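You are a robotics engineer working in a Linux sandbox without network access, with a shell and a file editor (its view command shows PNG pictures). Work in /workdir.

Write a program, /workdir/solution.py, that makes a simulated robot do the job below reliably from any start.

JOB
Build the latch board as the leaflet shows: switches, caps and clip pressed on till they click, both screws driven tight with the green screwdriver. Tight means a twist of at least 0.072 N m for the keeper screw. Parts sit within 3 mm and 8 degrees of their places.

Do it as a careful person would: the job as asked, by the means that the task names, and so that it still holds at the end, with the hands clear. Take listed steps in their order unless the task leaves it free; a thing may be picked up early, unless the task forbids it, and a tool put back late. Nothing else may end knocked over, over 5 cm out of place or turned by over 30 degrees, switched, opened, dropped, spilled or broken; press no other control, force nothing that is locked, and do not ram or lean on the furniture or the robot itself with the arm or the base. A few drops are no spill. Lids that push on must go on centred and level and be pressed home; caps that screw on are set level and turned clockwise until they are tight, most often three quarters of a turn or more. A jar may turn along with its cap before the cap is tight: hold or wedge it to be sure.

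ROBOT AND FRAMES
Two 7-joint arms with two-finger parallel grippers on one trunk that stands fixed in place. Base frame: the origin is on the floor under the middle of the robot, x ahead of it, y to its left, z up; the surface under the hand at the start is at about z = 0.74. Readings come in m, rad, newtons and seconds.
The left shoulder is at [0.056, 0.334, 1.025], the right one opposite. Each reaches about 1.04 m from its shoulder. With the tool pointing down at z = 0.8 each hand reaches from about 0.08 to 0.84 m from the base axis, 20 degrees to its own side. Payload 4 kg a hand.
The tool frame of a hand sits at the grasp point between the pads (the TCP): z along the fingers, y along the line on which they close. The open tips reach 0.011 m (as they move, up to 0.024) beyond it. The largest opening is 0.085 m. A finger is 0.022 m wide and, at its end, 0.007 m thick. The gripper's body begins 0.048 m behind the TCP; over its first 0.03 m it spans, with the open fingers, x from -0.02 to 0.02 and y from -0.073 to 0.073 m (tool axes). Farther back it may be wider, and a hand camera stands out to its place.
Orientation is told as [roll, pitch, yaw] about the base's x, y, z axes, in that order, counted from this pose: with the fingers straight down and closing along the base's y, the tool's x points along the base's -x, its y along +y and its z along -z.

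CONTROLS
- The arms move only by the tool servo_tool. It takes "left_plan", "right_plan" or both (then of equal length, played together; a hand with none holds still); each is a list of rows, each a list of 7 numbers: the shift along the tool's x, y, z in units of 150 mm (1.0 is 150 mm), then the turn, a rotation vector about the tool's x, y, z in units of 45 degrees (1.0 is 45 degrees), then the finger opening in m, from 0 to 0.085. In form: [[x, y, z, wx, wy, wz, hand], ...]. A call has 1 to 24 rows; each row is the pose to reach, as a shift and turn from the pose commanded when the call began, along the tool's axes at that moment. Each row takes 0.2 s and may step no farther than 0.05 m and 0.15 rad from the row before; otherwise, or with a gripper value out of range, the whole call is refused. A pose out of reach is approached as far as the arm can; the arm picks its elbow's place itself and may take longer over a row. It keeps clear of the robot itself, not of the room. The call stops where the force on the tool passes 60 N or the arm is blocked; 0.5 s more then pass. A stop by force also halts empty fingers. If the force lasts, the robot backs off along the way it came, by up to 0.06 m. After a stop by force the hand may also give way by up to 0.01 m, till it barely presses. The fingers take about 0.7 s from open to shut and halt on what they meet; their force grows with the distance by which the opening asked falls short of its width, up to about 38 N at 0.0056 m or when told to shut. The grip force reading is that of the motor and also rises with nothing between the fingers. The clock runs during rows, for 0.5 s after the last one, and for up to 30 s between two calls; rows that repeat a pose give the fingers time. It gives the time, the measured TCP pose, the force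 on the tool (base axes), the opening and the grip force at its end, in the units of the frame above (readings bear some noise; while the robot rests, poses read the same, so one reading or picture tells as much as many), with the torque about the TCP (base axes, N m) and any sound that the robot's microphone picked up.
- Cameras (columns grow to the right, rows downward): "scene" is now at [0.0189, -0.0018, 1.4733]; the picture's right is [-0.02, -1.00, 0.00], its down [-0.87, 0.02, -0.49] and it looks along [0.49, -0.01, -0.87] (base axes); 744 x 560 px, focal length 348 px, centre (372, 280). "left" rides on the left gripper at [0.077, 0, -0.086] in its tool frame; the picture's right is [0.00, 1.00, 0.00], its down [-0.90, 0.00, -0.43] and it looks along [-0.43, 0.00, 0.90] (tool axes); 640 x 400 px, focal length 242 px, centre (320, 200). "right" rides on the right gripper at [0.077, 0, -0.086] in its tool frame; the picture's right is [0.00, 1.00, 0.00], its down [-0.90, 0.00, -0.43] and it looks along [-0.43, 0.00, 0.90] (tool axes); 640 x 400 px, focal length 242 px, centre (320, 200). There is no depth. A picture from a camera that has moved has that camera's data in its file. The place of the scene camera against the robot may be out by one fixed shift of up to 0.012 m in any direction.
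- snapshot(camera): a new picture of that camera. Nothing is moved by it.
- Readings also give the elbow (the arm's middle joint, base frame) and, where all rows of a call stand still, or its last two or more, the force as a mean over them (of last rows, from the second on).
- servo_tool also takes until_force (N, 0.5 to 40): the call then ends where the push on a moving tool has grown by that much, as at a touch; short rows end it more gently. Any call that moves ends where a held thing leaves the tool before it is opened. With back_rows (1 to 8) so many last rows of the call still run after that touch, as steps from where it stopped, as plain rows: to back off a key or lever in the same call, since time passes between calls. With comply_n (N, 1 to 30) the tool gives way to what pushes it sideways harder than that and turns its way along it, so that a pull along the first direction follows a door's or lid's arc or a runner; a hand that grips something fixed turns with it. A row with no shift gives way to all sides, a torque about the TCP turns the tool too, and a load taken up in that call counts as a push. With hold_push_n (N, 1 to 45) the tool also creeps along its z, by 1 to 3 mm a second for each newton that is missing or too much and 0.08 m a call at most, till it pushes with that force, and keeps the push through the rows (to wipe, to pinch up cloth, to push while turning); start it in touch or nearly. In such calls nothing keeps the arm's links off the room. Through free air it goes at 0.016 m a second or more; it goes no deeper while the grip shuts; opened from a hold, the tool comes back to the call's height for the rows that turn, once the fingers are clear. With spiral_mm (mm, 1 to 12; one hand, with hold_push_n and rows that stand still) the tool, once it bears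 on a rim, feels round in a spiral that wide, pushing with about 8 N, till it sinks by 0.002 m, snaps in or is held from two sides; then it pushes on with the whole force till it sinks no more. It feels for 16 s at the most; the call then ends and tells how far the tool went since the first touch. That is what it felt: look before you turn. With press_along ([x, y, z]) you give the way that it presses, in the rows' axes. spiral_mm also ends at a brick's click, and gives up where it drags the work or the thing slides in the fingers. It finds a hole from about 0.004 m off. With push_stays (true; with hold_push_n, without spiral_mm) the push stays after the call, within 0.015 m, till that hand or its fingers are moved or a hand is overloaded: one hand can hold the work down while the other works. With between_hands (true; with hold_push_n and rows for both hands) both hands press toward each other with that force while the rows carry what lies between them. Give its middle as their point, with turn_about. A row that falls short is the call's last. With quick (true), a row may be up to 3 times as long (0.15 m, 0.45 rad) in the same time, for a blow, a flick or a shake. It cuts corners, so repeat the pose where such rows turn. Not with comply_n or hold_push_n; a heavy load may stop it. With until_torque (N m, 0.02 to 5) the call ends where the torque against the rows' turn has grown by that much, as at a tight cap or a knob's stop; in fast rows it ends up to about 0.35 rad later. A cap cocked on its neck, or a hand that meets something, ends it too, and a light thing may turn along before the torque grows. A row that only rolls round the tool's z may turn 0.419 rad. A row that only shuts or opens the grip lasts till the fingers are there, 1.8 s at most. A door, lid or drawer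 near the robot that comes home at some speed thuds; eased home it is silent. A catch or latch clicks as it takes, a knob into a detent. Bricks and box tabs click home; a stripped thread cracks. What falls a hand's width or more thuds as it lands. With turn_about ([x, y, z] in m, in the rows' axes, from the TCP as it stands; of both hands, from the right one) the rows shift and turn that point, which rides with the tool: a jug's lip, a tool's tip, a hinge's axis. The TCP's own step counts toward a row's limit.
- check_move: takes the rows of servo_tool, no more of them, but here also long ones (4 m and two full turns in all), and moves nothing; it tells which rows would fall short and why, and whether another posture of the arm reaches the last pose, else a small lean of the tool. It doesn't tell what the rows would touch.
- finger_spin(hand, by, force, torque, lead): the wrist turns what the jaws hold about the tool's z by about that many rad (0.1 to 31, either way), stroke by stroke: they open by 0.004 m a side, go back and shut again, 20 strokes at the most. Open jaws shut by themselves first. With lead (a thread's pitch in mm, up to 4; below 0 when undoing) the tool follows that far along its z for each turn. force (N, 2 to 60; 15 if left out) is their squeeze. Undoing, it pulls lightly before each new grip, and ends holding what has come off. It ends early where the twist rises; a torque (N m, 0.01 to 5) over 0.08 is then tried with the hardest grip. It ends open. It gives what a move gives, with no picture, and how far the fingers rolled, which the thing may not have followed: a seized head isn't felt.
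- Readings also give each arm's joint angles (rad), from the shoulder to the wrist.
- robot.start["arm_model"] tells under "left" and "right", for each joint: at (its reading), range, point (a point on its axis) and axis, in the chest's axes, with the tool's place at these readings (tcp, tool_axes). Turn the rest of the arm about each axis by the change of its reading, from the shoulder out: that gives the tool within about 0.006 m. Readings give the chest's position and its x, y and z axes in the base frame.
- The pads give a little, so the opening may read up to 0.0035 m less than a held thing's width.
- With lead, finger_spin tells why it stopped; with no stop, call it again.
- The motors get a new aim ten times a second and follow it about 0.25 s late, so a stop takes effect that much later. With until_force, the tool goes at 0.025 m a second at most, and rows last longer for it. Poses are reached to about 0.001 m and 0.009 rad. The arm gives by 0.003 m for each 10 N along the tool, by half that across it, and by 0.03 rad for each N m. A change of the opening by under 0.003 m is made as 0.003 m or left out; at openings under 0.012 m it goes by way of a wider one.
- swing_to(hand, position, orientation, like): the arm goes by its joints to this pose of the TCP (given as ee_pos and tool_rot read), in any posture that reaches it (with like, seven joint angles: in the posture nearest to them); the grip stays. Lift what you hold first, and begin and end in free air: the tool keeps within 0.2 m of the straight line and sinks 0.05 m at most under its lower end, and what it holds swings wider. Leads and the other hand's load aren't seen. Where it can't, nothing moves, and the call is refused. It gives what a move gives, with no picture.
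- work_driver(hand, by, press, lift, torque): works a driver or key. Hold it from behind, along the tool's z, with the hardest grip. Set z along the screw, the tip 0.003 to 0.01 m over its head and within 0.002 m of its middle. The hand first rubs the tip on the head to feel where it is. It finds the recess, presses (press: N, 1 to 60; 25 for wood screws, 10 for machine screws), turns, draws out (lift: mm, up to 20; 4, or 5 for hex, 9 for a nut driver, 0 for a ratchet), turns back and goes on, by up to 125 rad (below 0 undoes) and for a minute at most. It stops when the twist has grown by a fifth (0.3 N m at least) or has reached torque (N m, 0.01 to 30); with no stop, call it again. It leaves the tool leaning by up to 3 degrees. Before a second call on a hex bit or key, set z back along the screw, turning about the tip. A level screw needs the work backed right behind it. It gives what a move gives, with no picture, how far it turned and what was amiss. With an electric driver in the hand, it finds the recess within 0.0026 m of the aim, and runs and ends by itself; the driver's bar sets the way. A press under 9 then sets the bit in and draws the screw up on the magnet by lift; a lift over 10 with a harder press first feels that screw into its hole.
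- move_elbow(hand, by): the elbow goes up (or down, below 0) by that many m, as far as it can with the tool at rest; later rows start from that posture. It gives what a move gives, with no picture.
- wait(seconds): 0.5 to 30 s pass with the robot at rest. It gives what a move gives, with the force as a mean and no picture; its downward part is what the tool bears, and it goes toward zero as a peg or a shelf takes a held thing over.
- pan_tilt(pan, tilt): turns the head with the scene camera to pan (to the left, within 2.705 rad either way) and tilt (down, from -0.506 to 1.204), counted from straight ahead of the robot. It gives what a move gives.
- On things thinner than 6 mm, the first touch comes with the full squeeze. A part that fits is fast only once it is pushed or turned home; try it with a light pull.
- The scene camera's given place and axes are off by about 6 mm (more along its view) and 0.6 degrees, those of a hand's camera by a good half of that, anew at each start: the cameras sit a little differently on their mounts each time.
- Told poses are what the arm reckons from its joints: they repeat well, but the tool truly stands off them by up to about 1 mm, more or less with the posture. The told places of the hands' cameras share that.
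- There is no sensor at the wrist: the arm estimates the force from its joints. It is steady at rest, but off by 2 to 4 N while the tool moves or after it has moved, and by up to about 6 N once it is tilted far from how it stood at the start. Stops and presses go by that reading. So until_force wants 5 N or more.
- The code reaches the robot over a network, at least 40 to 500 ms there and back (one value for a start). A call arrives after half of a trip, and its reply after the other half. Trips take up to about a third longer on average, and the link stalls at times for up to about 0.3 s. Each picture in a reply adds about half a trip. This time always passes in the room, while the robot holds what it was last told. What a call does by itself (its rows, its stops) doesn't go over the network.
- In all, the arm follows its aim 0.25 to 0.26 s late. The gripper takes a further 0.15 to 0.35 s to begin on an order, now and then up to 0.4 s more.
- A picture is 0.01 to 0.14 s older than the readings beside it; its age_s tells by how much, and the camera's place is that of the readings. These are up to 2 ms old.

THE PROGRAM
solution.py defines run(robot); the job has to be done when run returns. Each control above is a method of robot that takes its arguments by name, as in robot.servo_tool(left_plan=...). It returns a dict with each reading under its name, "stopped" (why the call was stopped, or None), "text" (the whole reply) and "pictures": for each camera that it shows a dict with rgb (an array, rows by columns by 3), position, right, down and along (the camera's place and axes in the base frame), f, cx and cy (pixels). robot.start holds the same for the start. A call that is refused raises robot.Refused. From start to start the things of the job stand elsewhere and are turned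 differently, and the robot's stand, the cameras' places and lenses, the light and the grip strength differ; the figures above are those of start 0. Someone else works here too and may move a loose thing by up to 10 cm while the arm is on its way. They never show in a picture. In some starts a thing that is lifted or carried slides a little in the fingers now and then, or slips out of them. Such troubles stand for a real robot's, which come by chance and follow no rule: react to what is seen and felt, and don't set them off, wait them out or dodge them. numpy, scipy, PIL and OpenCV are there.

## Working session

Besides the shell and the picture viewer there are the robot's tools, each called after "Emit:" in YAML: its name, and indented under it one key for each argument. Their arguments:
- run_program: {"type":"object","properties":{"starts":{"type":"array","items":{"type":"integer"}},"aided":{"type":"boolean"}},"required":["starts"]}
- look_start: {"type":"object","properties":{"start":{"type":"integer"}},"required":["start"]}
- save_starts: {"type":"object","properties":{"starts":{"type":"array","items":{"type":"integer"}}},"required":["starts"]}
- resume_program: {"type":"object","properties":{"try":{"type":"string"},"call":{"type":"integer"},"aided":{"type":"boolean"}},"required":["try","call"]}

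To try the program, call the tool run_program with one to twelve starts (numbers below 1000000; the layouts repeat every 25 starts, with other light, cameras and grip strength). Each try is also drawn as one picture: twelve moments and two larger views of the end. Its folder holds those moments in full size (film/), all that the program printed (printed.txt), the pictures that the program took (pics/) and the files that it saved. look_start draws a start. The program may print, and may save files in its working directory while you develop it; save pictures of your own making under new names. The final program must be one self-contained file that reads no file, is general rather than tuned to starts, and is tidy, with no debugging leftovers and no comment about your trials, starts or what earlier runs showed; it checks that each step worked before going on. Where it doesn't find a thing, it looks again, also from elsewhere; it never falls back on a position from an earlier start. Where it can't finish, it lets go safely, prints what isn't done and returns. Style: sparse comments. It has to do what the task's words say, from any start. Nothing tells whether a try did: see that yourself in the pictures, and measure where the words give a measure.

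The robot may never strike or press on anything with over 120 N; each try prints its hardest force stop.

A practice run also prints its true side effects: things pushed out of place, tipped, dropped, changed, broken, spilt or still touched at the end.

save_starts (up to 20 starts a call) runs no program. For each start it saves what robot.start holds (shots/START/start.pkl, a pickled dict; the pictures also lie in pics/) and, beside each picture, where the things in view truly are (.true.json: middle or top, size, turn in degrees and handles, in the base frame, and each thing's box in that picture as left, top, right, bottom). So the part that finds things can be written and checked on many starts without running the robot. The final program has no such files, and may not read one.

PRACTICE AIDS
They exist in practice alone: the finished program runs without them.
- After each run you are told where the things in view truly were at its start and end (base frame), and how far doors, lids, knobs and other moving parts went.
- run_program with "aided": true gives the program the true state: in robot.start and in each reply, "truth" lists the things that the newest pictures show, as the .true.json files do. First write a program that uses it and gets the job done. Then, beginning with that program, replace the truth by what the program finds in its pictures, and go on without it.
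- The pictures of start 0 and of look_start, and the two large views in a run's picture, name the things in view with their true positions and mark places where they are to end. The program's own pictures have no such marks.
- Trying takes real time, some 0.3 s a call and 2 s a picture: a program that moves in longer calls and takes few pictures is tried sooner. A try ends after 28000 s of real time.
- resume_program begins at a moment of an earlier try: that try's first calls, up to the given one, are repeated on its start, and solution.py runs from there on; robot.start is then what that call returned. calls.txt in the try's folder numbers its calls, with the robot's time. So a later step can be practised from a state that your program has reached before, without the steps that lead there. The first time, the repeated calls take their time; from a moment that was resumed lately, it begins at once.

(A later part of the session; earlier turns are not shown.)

View /tmp/a.png

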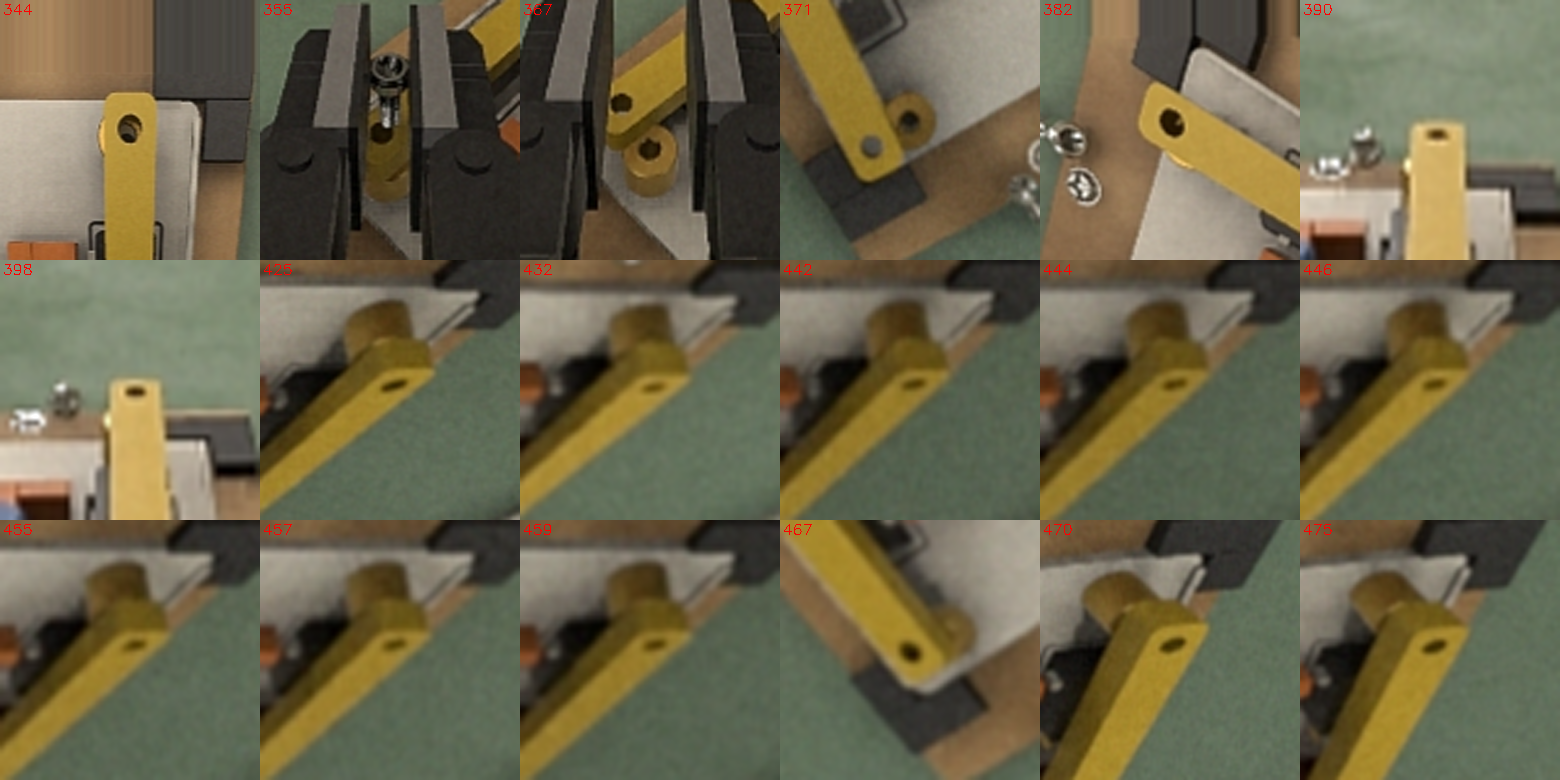

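```bash
cd /workdir; for d in runs/034* runs/036* runs/041*; do awk -v d=$(basename $d) '/ insert  . <screw/{f=1; s=d" "$4" "$6" "$NF; k=0} f&&/= measure_hold/{sub(/.*measure_hold /,""); s=s" | "$0} f&&/until_force.: 5/{k++} f&&/spiral_mm/{t=$0; sub(/.*touch: /,"",t); s=s" probes "k" sp "substr(t,1,42)} /= insert/&&f{print s; f=0}' $d/log.txt; done | cut -c1-200; cat src/55_seeing.py | sed -n 1,271p
```

```text
034_start50 L -94,30> -89.8] | pic328 ok True d[-0.3 -0.5 -0. ] r[ 0.  -0.1  0.2]
034_start50 R 94,30> ] | pic358 ok True d[ 0.3  0.4 -0.1] r[-0.  -0.  -1.7]
034_start53 L -94,30> -89.9] | pic357 ok True d[-1.2 -0.2 -0.1] r[-0.   0.3 -0.7]
034_start53 R 94,30> 89.9] | pic394 ok True d[-0.8  0.2  2.8] r[-0.   0.2 -0.5]
034_start59 L -94,30> ] | pic330 ok True d[-0.4 -0.4 -0. ] r[-0.  -0.1 -0. ]
034_start59 R 94,30> ] | pic350 ok True d[0.4 0.1 0. ] r[0.  0.3 0.3]
034_start60 L -94,30> ] | pic406 ok True d[-0.2 -0.3 -0. ] r[-0.  -0.1 -0.6]
034_start60 R 94,30> 89.9] | pic430 ok True d[ 0.2  0.2 -0. ] r[-0.   0.4 -0.4] probes 1 sp [0.0006, 0.001, -0.0033] | stopped in row 
034_start61 L -94,30> -89.9] | pic342 ok True d[ 0.  -0.1 -0. ] r[-0.  -0.1 -0.2]
034_start61 R 94,30> 90.1] | pic360 ok True d[ 0.   0.1 -0.1] r[0.  0.2 0.1] probes 1 sp [-0.0003, -0.0003, -0.0005] | stopped in r
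036_start13 L -94,30> ] | pic709 ok True d[-0.5 -0.5 -0. ] r[-0.   0.  -0.4]
036_start13 R 94,30> 89.8] | pic792 ok True d[-0.  -0.2  0. ] r[-0.   0.2 -0.8]
036_start14 L -94,30> ] | pic339 ok True d[ 0.4 -0.5  0. ] r[ 0.  -0.2  0.1]
036_start14 R 94,30> ] | pic357 ok True d[-0.8  0.4 -0.1] r[0.  0.2 0.8]
036_start15 L -94,30> ] | pic292 ok True d[-0.3 -0.1 -0. ] r[0.  0.2 0.4]
036_start15 R 94,30> ] | pic312 ok True d[0.4 0.2 0. ] r[-0.   0.4 -1.2]
036_start16 L -94,30> -89.8] | pic296 ok True d[-0.9  0.  -0.1] r[-0.   0.3 -0.5] probes 1 sp [-0.0011, -0.0018, -0.0035] | stopped in r
036_start16 R 94,30> ] | pic315 ok True d[0.4 0.3 0. ] r[-0.   0.3 -1.7]
036_start17 L -94,30> -89.9] | pic338 ok True d[-1.1 -0.7 -0.1] r[-0.   0.1 -0.2]
036_start17 R 94,30> 90.] | pic381 ok True d[0.5 0.5 0. ] r[-0.   0.2 -1.9]
041_start18 R -94,30> ] | pic355 ok True d[ 1.   0.5 -2.9] r[0.  0.2 0.2] probes 3 sp [-0.001, 0.0003, -0.0034]
041_start18 R 94,30> 89.9] | pic390 ok True d[0.6 0.  0. ] r[ 0.   0.1 -0. ] probes 1 sp [-0.0014, 0.0002, -0.0002]
041_start19 L -94,30> ] | pic362 ok True d[ 0.   0.1 -0. ] r[ 0.  -0.3  0.5] probes 1 sp [0.0006, -0.0003, -0.0001] | stopped in ro
041_start19 R 94,30> ] | pic386 ok True d[-0.4  0.9 -0.1] r[-0.   0.1 -0.1] probes 1 sp [-0.0001, 0.0006, -0.0034] | stopped in ro
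041_start20 L -94,30> ] | pic353 ok True d[-0.9 -0.5 -0.1] r[ 0.  -0.1 -0. ] probes 1 sp [-0.0001, -0.0016, -0.0033] | stopped in r
041_start20 R 94,30> ] | pic376 ok True d[-0.7  0.6  2.9] r[-0.   0.3 -1.5] probes 2 sp [-0.0009, -0.0013, -0.0009] | stopped in r
041_start21 L -94,30> -89.9] | pic325 ok True d[ 0.2 -0.4 -0. ] r[-0.  -0.1 -0.6] probes 1 sp [0.0008, 0.0005, -0.0002] | stopped in row
041_start21 R 94,30> 90.3] | pic344 ok True d[-0.6  0.1  2.9] r[-0.   0.2 -0.3] probes 6 sp [-0.0009, 0.0007, -0.0004]
041_start22 L -94,30> -90.1] | pic334 ok True d[-0.3 -0.2 -0. ] r[-0.  -0.1 -0.5] probes 1 sp [0.0019, -0.0008, -0.0033] | stopped in ro
041_start22 R 94,30> ] | pic358 ok True d[ 0.3  0.1 -0. ] r[-0.  -0.  -0.1] probes 1 sp [0.0, 0.0, -0.0001] | stopped in row 3 (ri
041_start23 L -94,30> -89.8] | pic309 ok True d[-0.7 -0.3 -0. ] r[0.  0.1 0. ] probes 1 sp [-0.0002, -0.0002, -0.0034] | stopped in r
041_start23 R 94,30> ] | pic330 ok True d[0.6 0.2 0. ] r[-0.   0.3 -0.3] probes 1 sp [-0.0002, -0.0005, -0.0001] | stopped in r
041_start24 L -94,30> ] | pic405 ok True d[ 0.   0.  -0.1] r[ 0.  -0.2  0.2] probes 1 sp [0.0, 0.0001, -0.0004]
041_start24 R 94,30> 90.1] | pic424 ok True d[0.2 0.2 0. ] r[-0.   0.3 -0.5] probes 1 sp [0.0002, 0.0003, -0.0034] | stopped in row
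041_start37 L -94,30> ] | pic332 ok True d[-0.2 -0.3 -0. ] r[0.  0.1 0.3] probes 1 sp [0.0004, 0.0004, -0.0001] | stopped in row
041_start37 R 94,30> 75.1] | pic353 ok True d[0.2 0.4 0.1] r[ 0.  -0.   0.1] probes 1 sp [-0.0015, -0.0007, -0.0006]


# ---------------------------------------------------------------- telling the parts in a picture

BARE, OWN, ALIKE, HIDDEN = range(4)
ON_TABLE = slack([3, 3, 0.01], [0.01, 0.01, 5])


def log_colours(view):
    logs = np.log(cv2.GaussianBlur(view.rgb, (0, 0), 0.7) + 3)
    return logs[..., ::2] - logs[..., 1:2], logs.mean(2)


def mat_colour(view, guess=(-0.13, -0.19), radii=(0.2, 0.12, 0.06)):
    colour = log_colours(view)[0][::4, ::4][view.blind[::4, ::4] == 0]
    for radius in radii:
        near = np.linalg.norm(colour - guess, axis=1) < radius
        guess = np.median(colour[near], 0) if near.sum() > 200 else guess
    return guess


def table_end(view, side):
    """How far to this side the mat shows in the head's picture. A wall may stand there."""
    x, y = np.meshgrid(np.arange(0.35, 0.95, 0.01), np.arange(0, 0.85, 0.005))
    uv = view.pixels(np.dstack([x, side * y, np.full(x.shape, TABLE)])).astype(np.float32)
    colour = cv2.remap(log_colours(view)[0], uv[..., 0], uv[..., 1], cv2.INTER_NEAREST)
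    mat = np.linalg.norm(colour - np.median(colour[(x < 0.55) & (y < 0.35)], 0), axis=2) < 0.1
    return float(y[(mat & view.shows(uv)).mean(1) > 0.25].max(initial=0.6))


def grown(mask, by=1):
    return cv2.dilate(mask.astype(np.uint8), np.ones((2 * by + 1,) * 2, np.uint8)) > 0


def tinted(view, names):
    return np.isin(view.tint, [list(TINTS).index(name) for name in names.split()])


def classify(view, mat):
    """Gives the view, for each pixel, `tint` (an index into TINTS), `shade` (log brightness over the mat's),
    `taken` (not the mat), `pale` (a trace of grey), `lime` (green in full light), `green` and `dark`."""
    colour, bright = log_colours(view)
    colour = colour - mat_colour(view, mat, (0.06, 0.05)).astype(np.float32)
    bare = ((np.linalg.norm(colour, axis=2) < 0.07) & (view.blind == 0)).astype(np.float32)
    small = [cv2.GaussianBlur(cv2.resize(k, None, fx=0.125, fy=0.125, interpolation=cv2.INTER_AREA), (0, 0), 2.5)
             for k in (bright * bare, bare)]
    usual = float(np.sum(bright * bare) / max(bare.sum(), 1))
    view.shade = bright - cv2.resize((small[0] + 0.01 * usual) / (small[1] + 0.01), bright.shape[::-1])
    view.tint = np.argmin([np.sum((colour - np.float32(t)) ** 2, 2) for t in TINTS.values()], 0).astype(np.uint8)
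    rough = cv2.morphologyEx(bright, cv2.MORPH_GRADIENT, np.ones((3, 3), np.uint8))
    coloured = grown(view.tint > 1, 2)
    view.tint[(view.tint == 0) & ((view.shade < -0.7) | (view.shade > 0.3) | (rough > 0.36))] = 1
    view.taken = (view.tint > 0) & (view.blind == 0)
    view.tint[(view.tint == 1) & coloured] = 0
    view.pale = (colour @ unit(TINTS["plain"]) > 0.055) & ~coloured
    view.lime = (colour @ unit(TINTS["green"]) > 0.06) & (view.shade > 0.12)
    view.green = (colour @ unit(TINTS["green"]) > 0.15) & (colour[..., 0] < -0.05)
    view.dark = (colour.min(2) > -0.05) & (view.shade < 0)
    return view


def region(view, kind):
    """The pixels that have this kind's colours, with small gaps closed."""
    mask = tinted(view, kind.tint)
    if kind is CAM_LEVER:
        mask |= grown(mask) & tinted(view, "wood")
    if kind in SHINY:
        mask |= view.pale & grown(mask, 3)
    if kind is WIRE_CLIP:
        mask |= view.lime & grown(mask, 20)
    size = max(int(0.0035 * view.f / (view.eye[2] - TABLE)) | 1, 3) if kind in SHINY else 3
    return closed(mask & (view.blind == 0), size)


def closed(mask, size):
    brush = cv2.getStructuringElement(cv2.MORPH_ELLIPSE, (size, size))
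    return ndimage.binary_fill_holes(cv2.morphologyEx(mask.astype(np.uint8), cv2.MORPH_CLOSE, brush))


def odd_pixels(view, floor):
    """The pixels that differ from the plain surface that most of this mask shows."""
    colour, bright = log_colours(view)
    rough = cv2.morphologyEx(bright, cv2.MORPH_GRADIENT, np.ones((3, 3), np.uint8))
    off = np.linalg.norm(colour - np.median(colour[floor], 0), axis=2)
    return (np.hypot(off / 0.1, (bright - np.median(bright[floor])) / 0.55) > 1) | (rough > 0.3)


def overlap(view, shape, T, crop, corner):
    """How well a silhouette matches the blob in a crop with this top left corner, and the silhouette's middle."""
    canvas = np.zeros(crop.shape, np.uint8)
    uv = np.rint((np.clip(view.pixels(apply(T, shape.corners)), -4000, 4000) - corner) * 16).astype(np.int32)
    for solid in np.split(uv, shape.ends):
        cv2.fillConvexPoly(canvas, cv2.convexHull(solid), 1, cv2.LINE_8, 4)
    m, n = cv2.moments(canvas), np.bincount(crop[canvas > 0], minlength=4)
    share = (n[OWN] + n[ALIKE]) / (n[BARE] + n[ALIKE] + 0.3 * n[HIDDEN] + np.count_nonzero(crop == OWN))
    return share, np.array([m["m10"], m["m01"]]) / max(m["m00"], 1) + corner


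def brass_share(view, points):
    uv = view.pixels(points)[None].astype(np.float32)
    brass = grown(tinted(view, "orange wood yellow")).astype(np.float32)
    return float(cv2.remap(brass, uv[..., 0], uv[..., 1], cv2.INTER_NEAREST).mean())


class Part:
    """A loose part as it was seen: how it lies, and how well that fits the picture."""

    def __init__(self, kind, rest, T, score):
        self.kind, self.rest, self.T, self.score = kind, rest, T, score

    @property
    def place(self):
        return apply(self.T, self.kind.middle)

    @property
    def propped(self):
        """Whether it lies on something other than the table."""
        return np.abs(self.T[2] - self.kind.lying(self.rest, 0, 0, 0)[2]) @ [0.1, 0.1, 0.1, 1] > MM


def lengthwise(view, kind, T, others=()):
    """Moves the bar along itself till its ends and holes match, which its long edges leave open."""
    if kind is not KEEPER_BAR:
        return T
    fits = [fit(BAR_ENDS, T @ at(x, 0), [view], slack([2, 0.3, 0.05], 0.03), T[:3, :3], others, (3, 2, 1.5)) for x in range(-18, 19, 2)]
    P, found = max(fits, key=lambda f: f[1] * min(len(visible_edges(BAR_ENDS, f[0], view, others)) / 30, 1))
    return P if found > 0.35 else T


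def faced(view, part):
    """Turns the reading of a cap or a switch over if the face toward the camera belies it.

    A cap has a dark hole underneath, and a switch has a white label on top.
    """
    kind, sight = part.kind, unit(apply(inv(part.T), view.eye))[2]
    if kind.shape not in (CAP, SWITCH) or abs(sight) < 0.3:
        return part

    def shades(spots):
        uv = view.pixels(apply(part.T, level(spots, 10 * (sight > 0)) * MM))
        return ndimage.map_coordinates(view.shade, uv.T[::-1], order=1, mode="nearest")
    if kind is PUSH_CAP:
        top = np.median(shades(oval(0, 0, 5))) - np.median(shades(oval(0, 0, 1.2))) < 0.3
    else:
        label = np.percentile(shades(np.mgrid[-8:8.1:0.5, -3:3.1:0.5].reshape(2, -1).T), [10, 90])
        top = np.ptp(label) > (0.16 if kind is GREY_SWITCH else 0.32)
    T = part.T @ at(0, 0, 10) @ UPSIDE_DOWN
    rests = [k for k, (rest, _) in enumerate(kind.rests) if rest[2, :3] @ T[2, :3] > 0.9]
    if top == (sight > 0) or not rests:
        return part
    return Part(kind, rests[0], fit(kind.shape, T, [view], ON_TABLE, reaches=(4, 3, 2, 1.5))[0], part.score)


def match(view, kind, crop, corner, rests):
    """The pose in which a part of this kind explains a blob best."""
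    pixels = np.argwhere(crop == OWN)[:, ::-1] + corner
    spot = view.ground(pixels.mean(0), TABLE + 0.005)
    spread_out = view.ground(pixels, spot[2]) - spot
    axis = np.linalg.svd(spread_out, full_matrices=False)[2][0]
    low, high = np.percentile(spread_out @ axis, [0.5, 99.5])
    long = kind.radius > 0.05
    slides = (0, low + kind.radius, high - kind.radius) if long and high - low < 1.9 * kind.radius else (0,)

    def centred(rest, yaw, slide=0):
        T = kind.lying(rest, *spot[:2], yaw)
        T = shifted(T, spot + slide * axis - view.ground(overlap(view, kind.shape, T, crop, corner)[1], spot[2]))
        return overlap(view, kind.shape, T, crop, corner)[0], rest, yaw, T
    tried = []
    for rest, slide in itertools.product(rests, slides):
        yaws = np.arange(0, max(kind.rests[rest][1], 1e-3), np.pi if long else 12 * DEG) + np.arctan2(axis[1], axis[0])
        row = [centred(rest, yaw, slide) for yaw in yaws]
        tried += [r for k, r in enumerate(row) if len(row) < 3 or r[0] >= max(row[k - 1][0], row[(k + 1) % len(row)][0])]
    tried.sort(key=lambda r: -r[0])
    best, shade = None, np.median(view.shade[pixels[:, 1], pixels[:, 0]])
    for share, rest, yaw, T in (r for r in tried[:5] if r[0] > max(0.4, tried[0][0] - 0.15)):
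        if kind in SHINY:
            share, _, _, T = max((centred(rest, yaw + a * DEG) for a in range(-8, 9, 2)), key=lambda r: r[0])
            score = share + (0.15 if kind is RETURN_SPRING else 0.08)
        else:
            T, found = fit(kind.shape, T, [view], ON_TABLE, reaches=(4, 3, 2, 1.5))
            score = 0.6 * overlap(view, kind.shape, T, crop, corner)[0] + 0.6 * found
        if kind.shape is SWITCH:
            score += 0.2 * brass_share(view, apply(T, TERMINALS)) - 0.1
        if kind in (BLACK_SWITCH, GREY_SWITCH):
            score -= np.clip((shade + 0.3) * (1 if kind is BLACK_SWITCH else -1), 0, 0.3)
        score -= 0.05 * (rest >= kind.usual)
        if best is None or score > best.score:
            best = Part(kind, rest, T, score)
    return faced(view, best) if best and len(rests) > 1 else best


def sightings(view, kind, hidden, near=None, within=1.0, any_rest=False):
    """The blobs in a view that look like a part of this kind, the best first."""
    hidden = np.pad(hidden[2:-2, 2:-2] | (view.blind[2:-2, 2:-2] > 0), 2, constant_values=True)
    labels, _ = ndimage.label(region(view, kind) & ~hidden, np.ones((3, 3)))
    coded = np.pad(np.where(hidden, HIDDEN, ALIKE * (labels > 0)).astype(np.uint8), 400, constant_values=HIDDEN)
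    found = []
    for label, (rows, columns) in enumerate(ndimage.find_objects(labels), 1):
        pixels = np.argwhere(labels[rows, columns] == label)[:, ::-1] + [columns.start, rows.start]
        spot = view.ground(pixels.mean(0), TABLE + 0.005)
        if len(pixels) < 12 or near is not None and dist(spot[:2], near[:2]) > within or dist(spot, view.eye) > 0.5:
            continue
        span = cv2.minEnclosingCircle(view.ground(pixels, spot[2])[:, :2].astype(np.float32) / MM)[1] * MM
        cut = not all(view.shows(pixels + d).all() for d in ((0, 2), (0, -2), (2, 0), (-2, 0)))
        if cut and kind.radius < 0.05 or not 0.5 * kind.radius < span < 1.2 * kind.radius + 0.003:
            continue
        uv = view.pixels(apply(kind.lying(0, *spot[:2], 0), kind.shape.corners))
        margin = int(min(0.6 * np.ptp(uv, axis=0).max() + 3, 400))
        corner, end = pixels.min(0) - margin, pixels.max(0) + margin
        crop = coded[corner[1] + 400:end[1] + 401, corner[0] + 400:end[0] + 401].copy()
        crop[tuple((pixels - corner).T[::-1])] = OWN
        seen = match(view, kind, crop, corner, range(len(kind.rests) if any_rest else kind.usual))
        found += [seen] if seen else []
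    return sorted(found, key=lambda s: -s.score)


def driver_sightings(view, hidden):
    """The screwdriver, told by its two green ends with the dark grip between them. It may lie on other things."""
    green = ndimage.binary_opening(view.green & ~hidden & (view.blind == 0))
    labels, count = ndimage.label(grown(green, 2))
    blobs = sorted((np.argwhere(green & (labels == k + 1))[:, ::-1] for k in range(count)), key=len)[-6:]
    found = []
    for ends in itertools.permutations([blob.mean(0) for blob in blobs], 2):
        back, front = view.ground(ends, TABLE + 0.022)
        u, v = np.rint(np.linspace(*ends, 20)[4:-4]).astype(int).T
        if 0.06 < dist(back, front) < 0.125 and view.dark[v, u].mean() > 0.6:
            for lift in (0, 0.012, 0.027):
                back, front = view.ground(ends, TABLE + 0.02 + lift)
                T = SCREWDRIVER.lying(0, 0, 0, np.arctan2(*(front - back)[1::-1]))
                T = shifted(T, np.r_[((back + front) / 2 - apply(T, -45 * MM * EX))[:2], lift])
                part = track(view, Part(SCREWDRIVER, 0, T, 0))
                part.score -= 0.05 * (lift > 0)
                found.append(part)
    return sorted(found, key=lambda s: -s.score)[:1]


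def track(view, part):
    """Finds a part by its edges alone, if it lies about as it was last seen."""
    starts = [shifted(part.T, np.array([x, y, 0]) * MM) for x, y in oval(0, 0, 3, 5)]
    freedom, axes = ON_TABLE, np.eye(3)
    if part.kind is SCREWDRIVER:
        starts += [shifted(part.T, unit(part.T[:3, 0] * [1, 1, 0]) * x * MM) for x in (-12, -7, 7, 12)]
        if part.propped:
            freedom, axes = slack(3, [0.01, 3, 5]), part.T[:3, :3]
    T, found = max((fit(part.kind.shape, T, [view], freedom, axes, reaches=(6, 4, 3, 2, 1.5)) for T in starts),
                   key=lambda f: f[1])
    return Part(part.kind, part.rest, T, 0.6 * (found + colour_share(view, part.kind, T)))


def colour_share(view, kind, T):
    """How much of a part in this pose would show in its own colours."""
    if kind is not SCREWDRIVER:
        body = (view.cover(kind.shape, T) > 0) & (view.blind == 0)
        return np.count_nonzero(region(view, kind)[body]) / (body.sum() + 20)
    eye, hits = unit(apply(inv(T), view.eye) * [0, 1, 1]), []
    for x0, x1, r, mask in ((-89, -83, 13, view.green), (-72, -24, 15, view.dark), (-13, 3, 12, view.green)):
        uv = view.pixels(apply(T, np.array([x * EX + r * rot(EX * a) @ eye for x in np.linspace(x0, x1, 4) for a in (-0.7, 0, 0.7)]) * MM))
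        hits += list(mask[tuple(np.rint(uv[view.shows(uv)]).astype(int).T[::-1])])
    return sum(hits) / (len(hits) + 1)


def looks_like(view, kind, T):
    """Whether what shows at this pose on the board has the part's colour, its shade or its glitter."""
    cover = view.cover(kind.shape, T) > 0
    body, ring = (mask & (view.blind == 0) for mask in (~grown(~cover, 2), grown(cover, 8) & ~cover))
    if not body.any():
        return False
    if kind in SHINY:
        return np.median(np.linalg.norm(np.dstack(view.slopes)[body], axis=1) / (view.rgb[body].mean(1) + 10)) > 0.14
    dark = np.median(view.shade[body]) < np.percentile(view.shade[ring], 75) - 0.17
    return dark if kind.tint == "plain" else region(view, kind)[body].mean() > 0.4 or dark and kind is WIRE_CLIP
```

```bash
cd /workdir; cat src/20_fit.py; grep -h "= measure_hold" runs/034*/log.txt runs/036*/log.txt runs/041*/log.txt | wc -l; for d in runs/034* runs/036* runs/041*; do awk -v d=$(basename $d) '/ insert  . </{s=$4" "$5" "$6} / pick  </{p=$4" "$5} /= measure_hold/{t=$0; sub(/.* d\[/,"",t); split(t,a,/[] ]+/); x=(a[1]==""?a[2]:a[1]); z=(a[1]==""?a[4]:a[3]); if (p!~/screwdriver/ && (x*x+z*z>3.2 || $0~/False/)) {sub(/.*measure_hold /,""); print d,p,$0}}' $d/log.txt; done | cut -c1-150
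```

```text
# ---------------------------------------------------------------- pictures and model fitting

class View:
    """A picture with its camera's pose. `blind` masks the pixels that the robot covers."""

    def __init__(self, picture, T=None):
        axes = np.array([picture[k] for k in ("right", "down", "along")], float).T
        self.T = pose(picture["position"], Rotation.from_matrix(axes).as_matrix()) if T is None else T
        self.f, self.centre = picture["f"], np.array([picture["cx"], picture["cy"]]) - 0.5
        self.rgb = np.asarray(picture["rgb"], np.float32)[..., :3]
        self.blind = np.zeros(self.rgb.shape[:2], np.uint8)
        smooth = cv2.GaussianBlur(self.rgb, (0, 0), 0.6)
        self.slopes = [cv2.Sobel(smooth, -1, *d, ksize=3, scale=1 / 8) for d in ((1, 0), (0, 1))]
        self.grain = max(float(np.median(np.linalg.norm(self.slopes[0], axis=2))), 0.3)

    @property
    def eye(self):
        return self.T[:3, 3]

    def seen_from(self, frame):
        self.T = inv(frame) @ self.T
        return self

    def pixels(self, points):
        local = apply(inv(self.T), points)
        return local[..., :2] / np.maximum(local[..., 2:], 0.005) * self.f + self.centre

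    def ground(self, uv, z):
        uv = np.asarray(uv, float)
        rays = np.concatenate([(uv - self.centre) / self.f, np.ones_like(uv[..., :1])], -1) @ self.T[:3, :3].T
        return self.eye + rays * (z - self.eye[2]) / np.minimum(rays[..., 2:], -1e-3)

    def shows(self, uv):
        h, w = self.blind.shape
        u, v = np.rint(np.clip(uv[..., 0], 0, w - 1)).astype(int), np.rint(np.clip(uv[..., 1], 0, h - 1)).astype(int)
        return (u > 1) & (u < w - 2) & (v > 1) & (v < h - 2) & (self.blind[v, u] == 0)

    def paint(self, solid, T, canvas):
        uv = np.clip(self.pixels(apply(T, solid.corners)), -4000, 4000)
        cv2.fillConvexPoly(canvas, cv2.convexHull(np.rint(uv * 16).astype(np.int32)), 1, cv2.LINE_8, 4)

    def cover(self, shape, T):
        """The shape's silhouette."""
        canvas = np.zeros(self.blind.shape, np.uint8)
        for solid in shape.solids:
            self.paint(solid, T, canvas)
        return canvas

    def edge_near(self, uv, normal, reach):
        """How far along each normal the nearest clear edge lies, and how clear it is (0 to 1)."""
        steps = np.arange(-reach - 0.5, reach + 0.75, 0.5)
        at = (uv[:, None] + steps[:, None] * normal[:, None]).astype(np.float32)
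        gx, gy = (cv2.remap(s, at[..., 0], at[..., 1], cv2.INTER_LINEAR) for s in self.slopes)
        nx, ny = normal[:, 0, None, None], normal[:, 1, None, None]
        across, aslant = np.linalg.norm(gx * nx + gy * ny, axis=2), np.linalg.norm(gx * ny - gy * nx, axis=2)
        left, mid, right = across[:, :-2], across[:, 1:-1], across[:, 2:]
        clear = np.clip(mid - aslant[:, 1:-1] - 1.5 * self.grain, 0, None)
        clear = clear / (clear + 4 * self.grain) * ((mid >= left) & (mid > right))
        k = np.arange(len(uv)), np.argmax(clear * np.exp(-0.5 * (steps[1:-1] / reach) ** 2), 1)
        fine = 0.25 * (right[k] - left[k]) / np.maximum(2 * mid[k] - left[k] - right[k], 1e-6)
        return steps[1:-1][k[1]] + np.clip(fine, -0.5, 0.5), clear[k]


def visible_edges(shape, T, view, others=()):
    index = shape.outline(apply(inv(T), view.eye))
    points = apply(T, shape.points[index])
    keep = view.shows(view.pixels(points))
    for other, where in others:
        if keep.any():
            keep[keep] = ~other.hides(apply(inv(where), view.eye), apply(inv(where), points[keep]))
    return index[keep]


def edge_terms(shape, T, view, index, reach):
    """Misfit (px) and weight of each edge point, and how a shift of the point changes the misfit."""
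    points = apply(T, shape.points[index])
    uv = view.pixels(points)
    way = view.pixels(points + 0.1 * MM * shape.along[index] @ T[:3, :3].T) - uv
    normal = unit(way[:, ::-1] * [1, -1])
    offset, clear = view.edge_near(uv, normal, reach)
    depth = (points - view.eye) @ view.T[:3, 2]
    pull = np.c_[normal * view.f, -np.sum(normal * (uv - view.centre), 1)] / depth[:, None] @ view.T[:3, :3].T
    return points, offset, clear, pull, np.minimum(np.linalg.norm(way, axis=1) * 10, 2)


def fit(shape, T, views, slack, axes=np.eye(3), others=(), reaches=(6, 4, 3, 2, 1.5, 1.5), about=None):
    """Moves a shape (or one shape for each view) till its edges lie on those in the views.

    slack: how far it may go along (m) and turn about (rad) the given axes. Returns the pose and the
    share of its edges that were found.
    """
    start, state, found = T, np.zeros(6), 0.0
    shapes = shape if isinstance(shape, list) else [shape] * len(views)
    about = apply(T, shapes[0].corners.mean(0)) if about is None else about
    for k, reach in enumerate(reaches):
        if k % 2 == 0:
            shown = [visible_edges(s, T, view, others) for s, view in zip(shapes, views)]
        terms = [edge_terms(s, T, view, index, reach) for s, view, index in zip(shapes, views, shown) if len(index)]
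        if not terms:
            return start, 0.0
        points, offset, clear, pull, length = (np.concatenate(t) for t in zip(*terms))
        J = np.c_[pull @ axes, np.cross(points - about, pull) @ axes] * slack
        step = np.zeros(6)
        for _ in range(4):
            weight = clear * length / (1 + ((offset - J @ step) / (0.3 * reach)) ** 2) ** 2
            step = np.linalg.solve((J.T * weight) @ J + np.eye(6), (J.T * weight) @ offset - state)
        state += step
        shift, spin = axes @ (state * slack)[:3], axes @ (state * slack)[3:]
        T = pose(about + shift, rot(spin)) @ pose(-about) @ start
        found = float(np.average(clear * np.exp(-0.5 * ((offset - J @ step) / 0.7) ** 2), weights=length))
    return T, found


def slack(shift, turn_deg):
    return np.r_[np.broadcast_to(shift, 3) * MM, np.broadcast_to(turn_deg, 3) * DEG]


def fit_from(steps, shape, T, views, slack, axes, sight, others=()):
    """A fit from this pose, unless one from a step (mm) aside is clearly better and lies off the line of sight."""
    first, *rest = [fit(shape, shifted(T, axes @ step * MM), views, slack, axes, others, (4, 3, 2, 2, 1.5))
                    for step in np.vstack([[0, 0, 0], steps])]
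    return max([first] + [(P, found) for P, found in rest if found > first[1] + 0.05
                          and np.linalg.norm(np.cross((P - first[0])[:3, 3], sight)) > MM], key=lambda f: f[1])
368
034_start53 <screw r0 pic394 ok True d[-0.8  0.2  2.8] r[-0.   0.2 -0.5]
034_start59 <latch slide pic144 ok False d[ 0.  -0.   3.8] r[ 0.1 -0.1 -0. ]
034_start59 <latch slide pic161 ok False d[-0.8 -0.1  4.3] r[ 0.1 -0.1  0. ]
036_start12 <red switch pic144 ok False d[ 2.9 -1.3  0.1] r[-0.   0.6  0.1]
036_start12 <red switch pic160 ok False d[ 0.3 -1.3  3.1] r[-0.  -0.1 -1.4]
036_start12 <cam lever pic243 ok False d[-0.1 -1.4  3.2] r[-0.  -0.6  0.3]
036_start12 <cam lever pic289 ok False d[-0.4 -1.5  3.2] r[ 0.1 -1.  -0.7]
036_start12 <cam lever pic304 ok False d[ 0.3 -1.3  3.3] r[ 0.  -0.8 -0.3]
036_start12 <cam lever pic319 ok False d[ 1.4 -1.2  3. ] r[-0.   0.4 -0.3]
036_start12 <cam lever pic349 ok False d[ 0.3 -1.3  3.4] r[ 0.  -0.6  0.1]
036_start12 <cam lever pic379 ok False d[-0.3 -1.4  3.2] r[ 0.1 -0.6 -1.2]
036_start12 <cam lever pic409 ok False d[-0.4 -1.3  3.2] r[ 0.  -0.8 -0. ]
036_start12 <cam lever pic439 ok False d[-0.2 -1.6  3.2] r[ 0.1 -0.6 -0.8]
036_start12 <cam lever pic469 ok False d[ 0.3 -2.   3.3] r[-0.   0.1  1. ]
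036_start12 <cam lever pic529 ok False d[-3.8 -1.7  0.2] r[-0.  -0.6  0.7]
036_start12 <cam lever pic535 ok False d[ 3.2 -0.3  3.5] r[-0.  -0.4 -0.3]
036_start13 <cap r0 pic225 ok False d[ 0.6 -0.   0.1] r[-0.  0.  0.]
036_start13 <keeper bar pic677 ok False d[ 0.2 -0.  -3.1] r[-0.  -0.3  0. ]
036_start14 <black switch pic53 ok False d[0.2 0.5 2.9] r[ 0.1 -0.7  0.2]
036_start17 <black switch pic54 ok False d[ 3.1 -1.   0.1] r[-0.   0.   1.8]
041_start18 <screw r0 pic355 ok True d[ 1.   0.5 -2.9] r[0.  0.2 0.2]
041_start19 <cam lever pic126 ok True d[-1.9  0.2  0.1] r[-0.1 -0.4  0.9]
041_start19 <latch slide pic138 ok False d[-3.4 -0.1 -0.4] r[ 0.  -0.5  0.1]
041_start20 <screw r0 pic376 ok True d[-0.7  0.6  2.9] r[-0.   0.3 -1.5]
041_start21 <cam lever pic155 ok False d[ 2.  -0.1  0.4] r[-0.1  0.9  1.1]
041_start21 <screw r0 pic344 ok True d[-0.6  0.1  2.9] r[-0.   0.2 -0.3]
041_start23 <latch slide pic149 ok False d[ 3.7 -0.   0.3] r[ 0.  -0.2 -0.1]
041_start24 <cap r0 pic177 ok False d[ 2.9 -2.9  3. ] r[ 0. -0. -0.]
041_start37 <keeper bar pic290 ok False d[-1.7 -0.6 -3.5] r[-0.   1.6  0.1]
```

```bash
cd /workdir; cat src/60_bench.py src/62_strays.py
```

```text
# ---------------------------------------------------------------- the bench

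CORNER, CELL, CELLS = np.array([0.24, -0.75]), 0.003, (260, 500)
CREDIBLE = 0.66


class Relief:
    """The height of whatever stands on the table, mm by mm."""

    def __init__(self, heights, things):
        self.fine = cv2.resize(heights, None, fx=CELL / MM, fy=CELL / MM, interpolation=cv2.INTER_NEAREST)
        solids = [(apply(T, solid.corners), margin) for shape, T, margin in things for solid in shape.solids]
        for corners, margin in solids:
            hull = cv2.convexHull(np.stack(self.index(corners)[::-1], 1).astype(np.int32))
            u, v, w, h = np.array(cv2.boundingRect(hull)) + [-4, -4, 8, 8]
            patch = self.fine[max(v, 0):v + h, max(u, 0):u + w]
            mask = cv2.fillConvexPoly(np.zeros(patch.shape, np.uint8), hull - [max(u, 0), max(v, 0)], 1)
            np.maximum(patch, corners[:, 2].max() * grown(mask, margin), out=patch)
        self.coarse = cv2.dilate(self.fine, np.ones((9, 9), np.uint8)) + 2 * MM

    def index(self, points):
        index = ((points[..., :2] - CORNER + CELL / 2) / MM).astype(int)
        return tuple(np.clip(index[..., k], 0, n - 1) for k, n in enumerate(self.fine.shape))

    def room(self, T, opening, load=None):
        """How far the hand, with the points of its load, may sink from this pose."""
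        ends, rest = gripper_skin(int(round(min(opening, WIDE) / MM)))
        ends, rest = apply(T, ends), apply(T, rest if load is None else np.vstack([rest, load]))
        return min((ends[:, 2] - self.fine[self.index(ends)]).min(), (rest[:, 2] - self.coarse[self.index(rest)]).min())


class Bench:
    """What is known of the table: the board, the loose and the seated parts, and what else is in the way."""

    def __init__(self):
        self.cells = np.dstack([*(np.indices(CELLS) * CELL + CORNER[:, None, None]), np.full(CELLS, TABLE)])
        self.board, self.fixture, self.tape = None, None, -1.0
        self.loose, self.seated, self.failed = [], [], []
        self.big = self.clutter = np.zeros(CELLS, bool)
        self.heights = np.full(CELLS, TABLE, np.float32)

    def cell(self, points):
        index = np.rint((points[..., :2] - CORNER) / CELL).astype(int)
        return tuple(np.clip(index[..., k], 0, n - 1) for k, n in enumerate(CELLS))

    def footprint(self, shape, T, margin):
        mask = np.zeros(CELLS, np.uint8)
        for solid in shape.solids:
            cv2.fillConvexPoly(mask, cv2.convexHull(np.stack(self.cell(apply(T, solid.corners))[::-1], 1).astype(np.int32)), 1)
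        return grown(mask, margin)

    def chart(self, views, tumbled=()):
        """Takes stock of the table from views all over it."""
        seen, bare, yellow = (np.zeros(CELLS, bool) for _ in range(3))
        for view in views:
            uv = view.pixels(self.cells)
            shown = view.shows(uv) & (np.linalg.norm(self.cells - view.eye, axis=2) < 0.45)
            u, v = np.rint(uv[shown]).astype(int).T
            seen |= shown
            bare[shown] |= ~view.taken[v, u]
            yellow[shown] |= tinted(view, "yellow")[v, u]
        taken, yellow = seen & ~bare, yellow & ~bare
        bulky = ndimage.binary_opening(ndimage.binary_fill_holes(taken & ~grown(yellow)), np.ones((17, 17)))
        if self.board is None:
            self.find_board(views, bulky)
            self.find_bounds(bulky, yellow)
        taken &= np.abs(apply(inv(self.fixture), self.cells)[..., 0] - self.tape) > 0.014
        self.clutter, self.loose = taken & ~self.footprint(FIXTURE, self.fixture, 3) & ~grown(self.big, 2), []
        self.take_in([part for view in views for kind in KINDS for part in self.spot(view, kind, any_rest=kind in tumbled)])

    def find_bounds(self, bulky, yellow):
        """Notes the tape, the leaflet's stand and other big things."""
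        local = apply(inv(self.fixture), self.cells)
        counts, edges = np.histogram(local[yellow][:, 0], np.arange(-0.8, -0.2, CELL))
        if counts.max() * CELL > 0.25:
            self.tape = float(np.mean(edges[:-1][counts > counts.max() / 2])) + CELL / 2
        behind = np.cumsum(np.maximum.accumulate(bulky & (local[..., 1] > 0.11), 0), 0)
        self.big = (bulky & ~self.footprint(FIXTURE, self.fixture, 3)) | (behind > 0)
        stand = np.minimum(2.1 * CELL * ndimage.maximum_filter(behind, 5), 0.3)
        self.heights = np.float32(TABLE + np.maximum(stand, 0.045 * (self.big & (behind == 0))))

    def find_board(self, views, bulky):
        labels, count = ndimage.label(bulky)
        fits = []
        for label in range(1, count + 1):
            centre, size, angle = cv2.minAreaRect(self.cells[labels == label][:, :2].astype(np.float32) / MM)
            if abs(max(size) - 258) + abs(min(size) - 122) < 60:
                start = at(*centre, TABLE / MM + 10, angle + 90 * (size[0] < size[1]))
                near = sorted(views, key=lambda v: dist(v.ground(v.centre, TABLE), start[:3, 3]))[:4]
                for half in (0, np.pi):
                    T, _ = fit(FIXTURE, start @ turn(EZ, half), near, slack([4, 4, 0.1], [0.01, 0.01, 2]))
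                    fits.append(fit(BOARD, T, near, slack([3, 3, 0.3], [0.02, 0.02, 1])) + (T,))
        if not any(found > 0.3 for _, found, _ in fits):
            raise Trouble("the board was not found")
        self.board, _, self.fixture = max(fits, key=lambda f: f[1])

    def spot(self, view, kind, near=None, within=1.0, any_rest=False):
        """The loose parts of this kind that a view shows on this side of the tape."""
        if not hasattr(view, "table"):
            view.table = view.ground(np.dstack(np.indices(view.blind.shape)[::-1]), TABLE)
            covers = [view.cover(shape, T) for shape, T, _ in self.mounted()]
            view.hidden = grown(np.any(covers + [self.big[self.cell(view.table)]], 0))
        hidden = view.hidden
        if kind is KEEPER_BAR:
            hidden = hidden | (np.abs(apply(inv(self.fixture), view.table)[..., 0] - self.tape) < 0.011)
        if kind is SCREWDRIVER:
            parts = driver_sightings(view, self.big[self.cell(view.table)])
        else:
            parts = sightings(view, kind, hidden, near, within, any_rest)
        return [p for p in parts if p.score > CREDIBLE and self.ours(p.place)]

    def take_in(self, parts):
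        """Notes the best reading of each thing seen, in place of what was thought to lie there."""
        kept = []
        for part in sorted(parts, key=lambda p: -p.score - p.kind.radius):
            if not any(self.clash(part, other) for other in kept):
                kept.append(part)
                self.sweep(part.kind.shape, part.T)
        self.loose = [old for old in self.loose if not any(self.clash(old, part) for part in kept)] + kept

    def sweep(self, shape, T):
        self.clutter = self.clutter & ~self.footprint(shape, T, 3)

    def forget(self, part):
        """Counts what was taken for a part as clutter."""
        self.loose.remove(part)
        self.clutter = self.clutter | self.footprint(part.kind.shape, part.T, 0)

    @staticmethod
    def clash(a, b):
        return dist(a.place, b.place) < (0.6 * a.kind.radius + 0.002 if a.kind is b.kind else 0.007) or any(
            q.kind.shape.depth(apply(inv(q.T), p.place)) > -MM for p, q in ((a, b), (b, a)))

    def unexplained(self, kind):
        """Where things lie that no view has made out, those nearest in size to this kind first."""
        labels, count = ndimage.label(self.clutter, np.ones((3, 3)))
        spots = [self.cells[labels == label] for label in range(1, count + 1)]
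        spots = [s for s in spots if len(s) > 1 and self.ours(s.mean(0)) and 0.3 < s[0, 0] < 0.92 and s[0, 1] > -0.55]
        return [s.mean(0) for s in sorted(spots, key=lambda s: abs(np.log(dist(s.min(0), s.max(0)) / (2 * kind.radius))))]

    def ours(self, place):
        return apply(inv(self.fixture), place)[0] > self.tape - 0.035

    def mounted(self):
        return [(FIXTURE, self.fixture, 1), (BOARD, self.board, 0)] + [
            (shape, self.board @ local, 0) for shape, local in self.seated]

    def relief(self, without=None, clutter=True):
        clutter = ndimage.binary_opening(self.clutter, np.ones((2, 2))) & clutter
        return Relief(np.maximum(self.heights, np.float32(TABLE + 0.02) * clutter),
                      self.mounted() + [(p.kind.shape, p.T, 2) for p in self.loose if p is not without])

    def free_spot(self, kind, without=None):
        """A place within easy reach of both arms with room all round it."""
        taken = self.relief(without).fine[1::3, 1::3] > TABLE + MM
        room = np.minimum(ndimage.distance_transform_edt(~taken) * CELL, kind.radius + 0.06)
        x, y = self.cells[..., 0], self.cells[..., 1]
        beyond = np.maximum(np.hypot(x - 0.056, np.abs(y) + 0.334) - 0.69, 0)
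        merit = room - 0.1 * np.hypot(1.5 * (x - 0.47), y) - 2 * beyond - (x < 0.34)
        return self.cells[np.unravel_index(np.argmax(merit), CELLS)]


# ---------------------------------------------------------------- parts that lie anyhow

class Stray:
    """Looks for a part of one kind in views from all round, whatever it lies on. also: poses not to count."""

    def __init__(self, bench, kind, views, also=()):
        self.bench, self.kind, self.views, self.relief = bench, kind, views, bench.relief(clutter=False)
        self.known = [(shape, T) for shape, T, _ in bench.mounted()]
        self.skin = np.random.default_rng(0).permutation(kind.skin)[:200]
        self.codes = [self.code(view, [(kind.shape, T) for T in also]) for view in views]

    def code(self, view, also):
        """For each pixel: OWN where the part may show, HIDDEN where known things or the robot are, else BARE."""
        kind, floors = self.kind, {BOARD.solids[0]: self.bench.board, FIXTURE.solids[0]: self.bench.fixture}
        covered, alike = np.zeros((2, *view.blind.shape), np.uint8)
        for shape, T in self.known + also + [(p.kind.shape, p.T) for p in self.bench.loose]:
            for solid in (s for s in shape.solids if s not in floors):
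                view.paint(solid, T, covered)
                if shape is kind.shape or kind.tint in ("orange", "yellow") and shape in (BOARD, SWITCH):
                    view.paint(solid, T, alike)
        hidden, own = grown(covered | view.blind, 2), region(view, kind)
        rest = ~hidden
        for solid, T in floors.items():
            whole, top = np.zeros((2, *hidden.shape), np.uint8)
            view.paint(solid, T, whole)
            view.paint(Solid(solid.rings[[1, 1]] / MM), T, top)
            whole, top = grown(whole, 3) & rest, ~grown(top == 0, 3) & rest
            if top.sum() > 200:
                own[top] = (odd_pixels(view, top) & (own | (kind.tint == "plain")))[top]
            hidden, rest = hidden | whole & ~top, rest & ~whole
        if kind is SCREWDRIVER:
            own |= view.dark & grown(own, 60) & ~hidden
        if kind.shape is SWITCH:
            hidden |= grown(own, 20) & grown(tinted(view, "orange wood yellow") & rest | tinted(view, "yellow"))
        own = grown(closed(own & ~(hidden if kind.tint == "plain" else grown(alike, 2)), 5))
        return np.where(own, OWN, HIDDEN * hidden)

    def at(self, points):
        """The codes that the views have for these points."""
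        codes = np.full((len(self.views), *points.shape[:-1]), HIDDEN)
        for view, code, out in zip(self.views, self.codes, codes):
            uv = view.pixels(points)
            shown = view.shows(uv)
            out[shown] = code[tuple(np.rint(uv[shown]).astype(int).T[::-1])]
        return codes

    def hull(self, place, within):
        """Points throughout the thing near a place that is most like the part; None if there is none."""
        step, kind = max(within / 60, MM), self.kind
        grid = np.mgrid[-within:within:step, -within:within:step, 0:0.055:step].transpose(1, 2, 3, 0) + [*place[:2], TABLE]
        free = (grid[..., 2] > self.relief.fine[self.relief.index(grid)] + MM) & ~self.bench.big[self.bench.cell(grid)]
        codes = self.at(grid)
        solid = free & np.all(codes != BARE, 0) & (np.sum(codes == OWN, 0) >= 2)
        labels, count = ndimage.label(ndimage.binary_opening(solid, np.ones((2, 2, 2))), np.ones((3, 3, 3)))
        fits = []
        for points in (grid[labels == label] for label in range(1, count + 1)):
            span = np.percentile(np.linalg.norm((points - points.mean(0))[:, :2], axis=1), 80)
            share = len(points) * step ** 3 / kind.volume
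            if span < 1.2 * kind.radius + 0.002 and share > 0.25 and self.bench.ours(points.mean(0)):
                fits.append((abs(np.log(share / 2)) + 5 * dist(points.mean(0)[:2], place[:2]), points))
        return min(fits, key=lambda f: f[0])[1] if fits else None

    def agreement(self, poses):
        """How well the part, in each of these poses, keeps within the silhouettes and rests on what is under it."""
        points = self.skin @ np.swapaxes(poses[..., :3, :3], -1, -2) + poses[..., None, :3, 3]
        sunk = points[..., 2] < self.relief.fine[self.relief.index(points)] - MM
        return (np.array([-1, 1, 1, 0.7])[self.at(points)].mean(0) - 2 * sunk - 8 * (points[..., 2] - TABLE)).mean(-1)

    def settle(self, poses):
        """The few best poses that a random search finds from these."""
        kind, chance = self.kind, np.random.default_rng(0)
        for size in np.geomspace(4, 0.5, 16):
            shifts, turns = chance.normal(size=(2, 40, 3)) * chance.random((40, 1)) * size * MM
            turns = turns * 1.3 / np.maximum([0.015, kind.radius, kind.radius], 0.015)
            steps = [pose(kind.middle + d, rot(w)) @ pose(-kind.middle) for d, w in zip(shifts, turns)]
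            tried = poses[:, None] @ np.array(steps + [np.eye(4)])
            merit = self.agreement(tried)
            poses = tried[np.arange(len(poses)), merit.argmax(1)][np.argsort(-merit.max(1))[:6 if size > 1.5 else 4]]
        return poses

    def pose(self, hull):
        """The pose in which the part fills the hull, by its silhouettes and then by its edges."""
        kind, middle, fits = self.kind, hull.mean(0), []
        axis = np.linalg.svd((hull - middle)[:, :2], full_matrices=False)[2][0]
        yaws = np.arctan2(axis[1], axis[0]) + np.arange(0, 360, 180 if kind.radius > 0.05 else 30) * DEG
        spots = [tuple(np.rint(uv[view.shows(uv)]).astype(int).T[::-1]) for view in self.views for uv in [view.pixels(hull)]]

        def judged(T):
            found, freedom = 0, slack(2, [6, 0.12 / kind.radius, 0.12 / kind.radius])
            if kind not in SHINY:
                T, found = fit(kind.shape, T, self.views, freedom, T[:3, :3], self.known)
            filled = [grown(view.cover(kind.shape, T), 2)[spot][code[spot] == OWN]
                      for view, code, spot in zip(self.views, self.codes, spots)]
            return 2 * found + self.agreement(T) + np.concatenate(filled).mean(), T
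        for rest, period in kind.rests:
            starts = [pose(middle - 3 * MM * EZ, rot(EZ * yaw) @ rest[:3, :3]) @ pose(-kind.middle) for yaw in yaws]
            fits += map(judged, self.settle(np.array(starts if period else starts[:1])))
        for _ in range(0 if kind in SHINY else 2):
            T, body = max(fits, key=lambda f: f[0])[1], kind.shape.solids[0].corners.mean(0)
            turns = [EX * a * DEG for a in (0, -60, -30, 30, 60, 180)] + [EY * np.pi, EZ * np.pi]
            fits += [judged(shifted(T @ pose(body, rot(w)) @ pose(-body), -EZ * d * MM)) for w in turns for d in (0, 3)]
        return max(fits, key=lambda f: f[0])[1]
```

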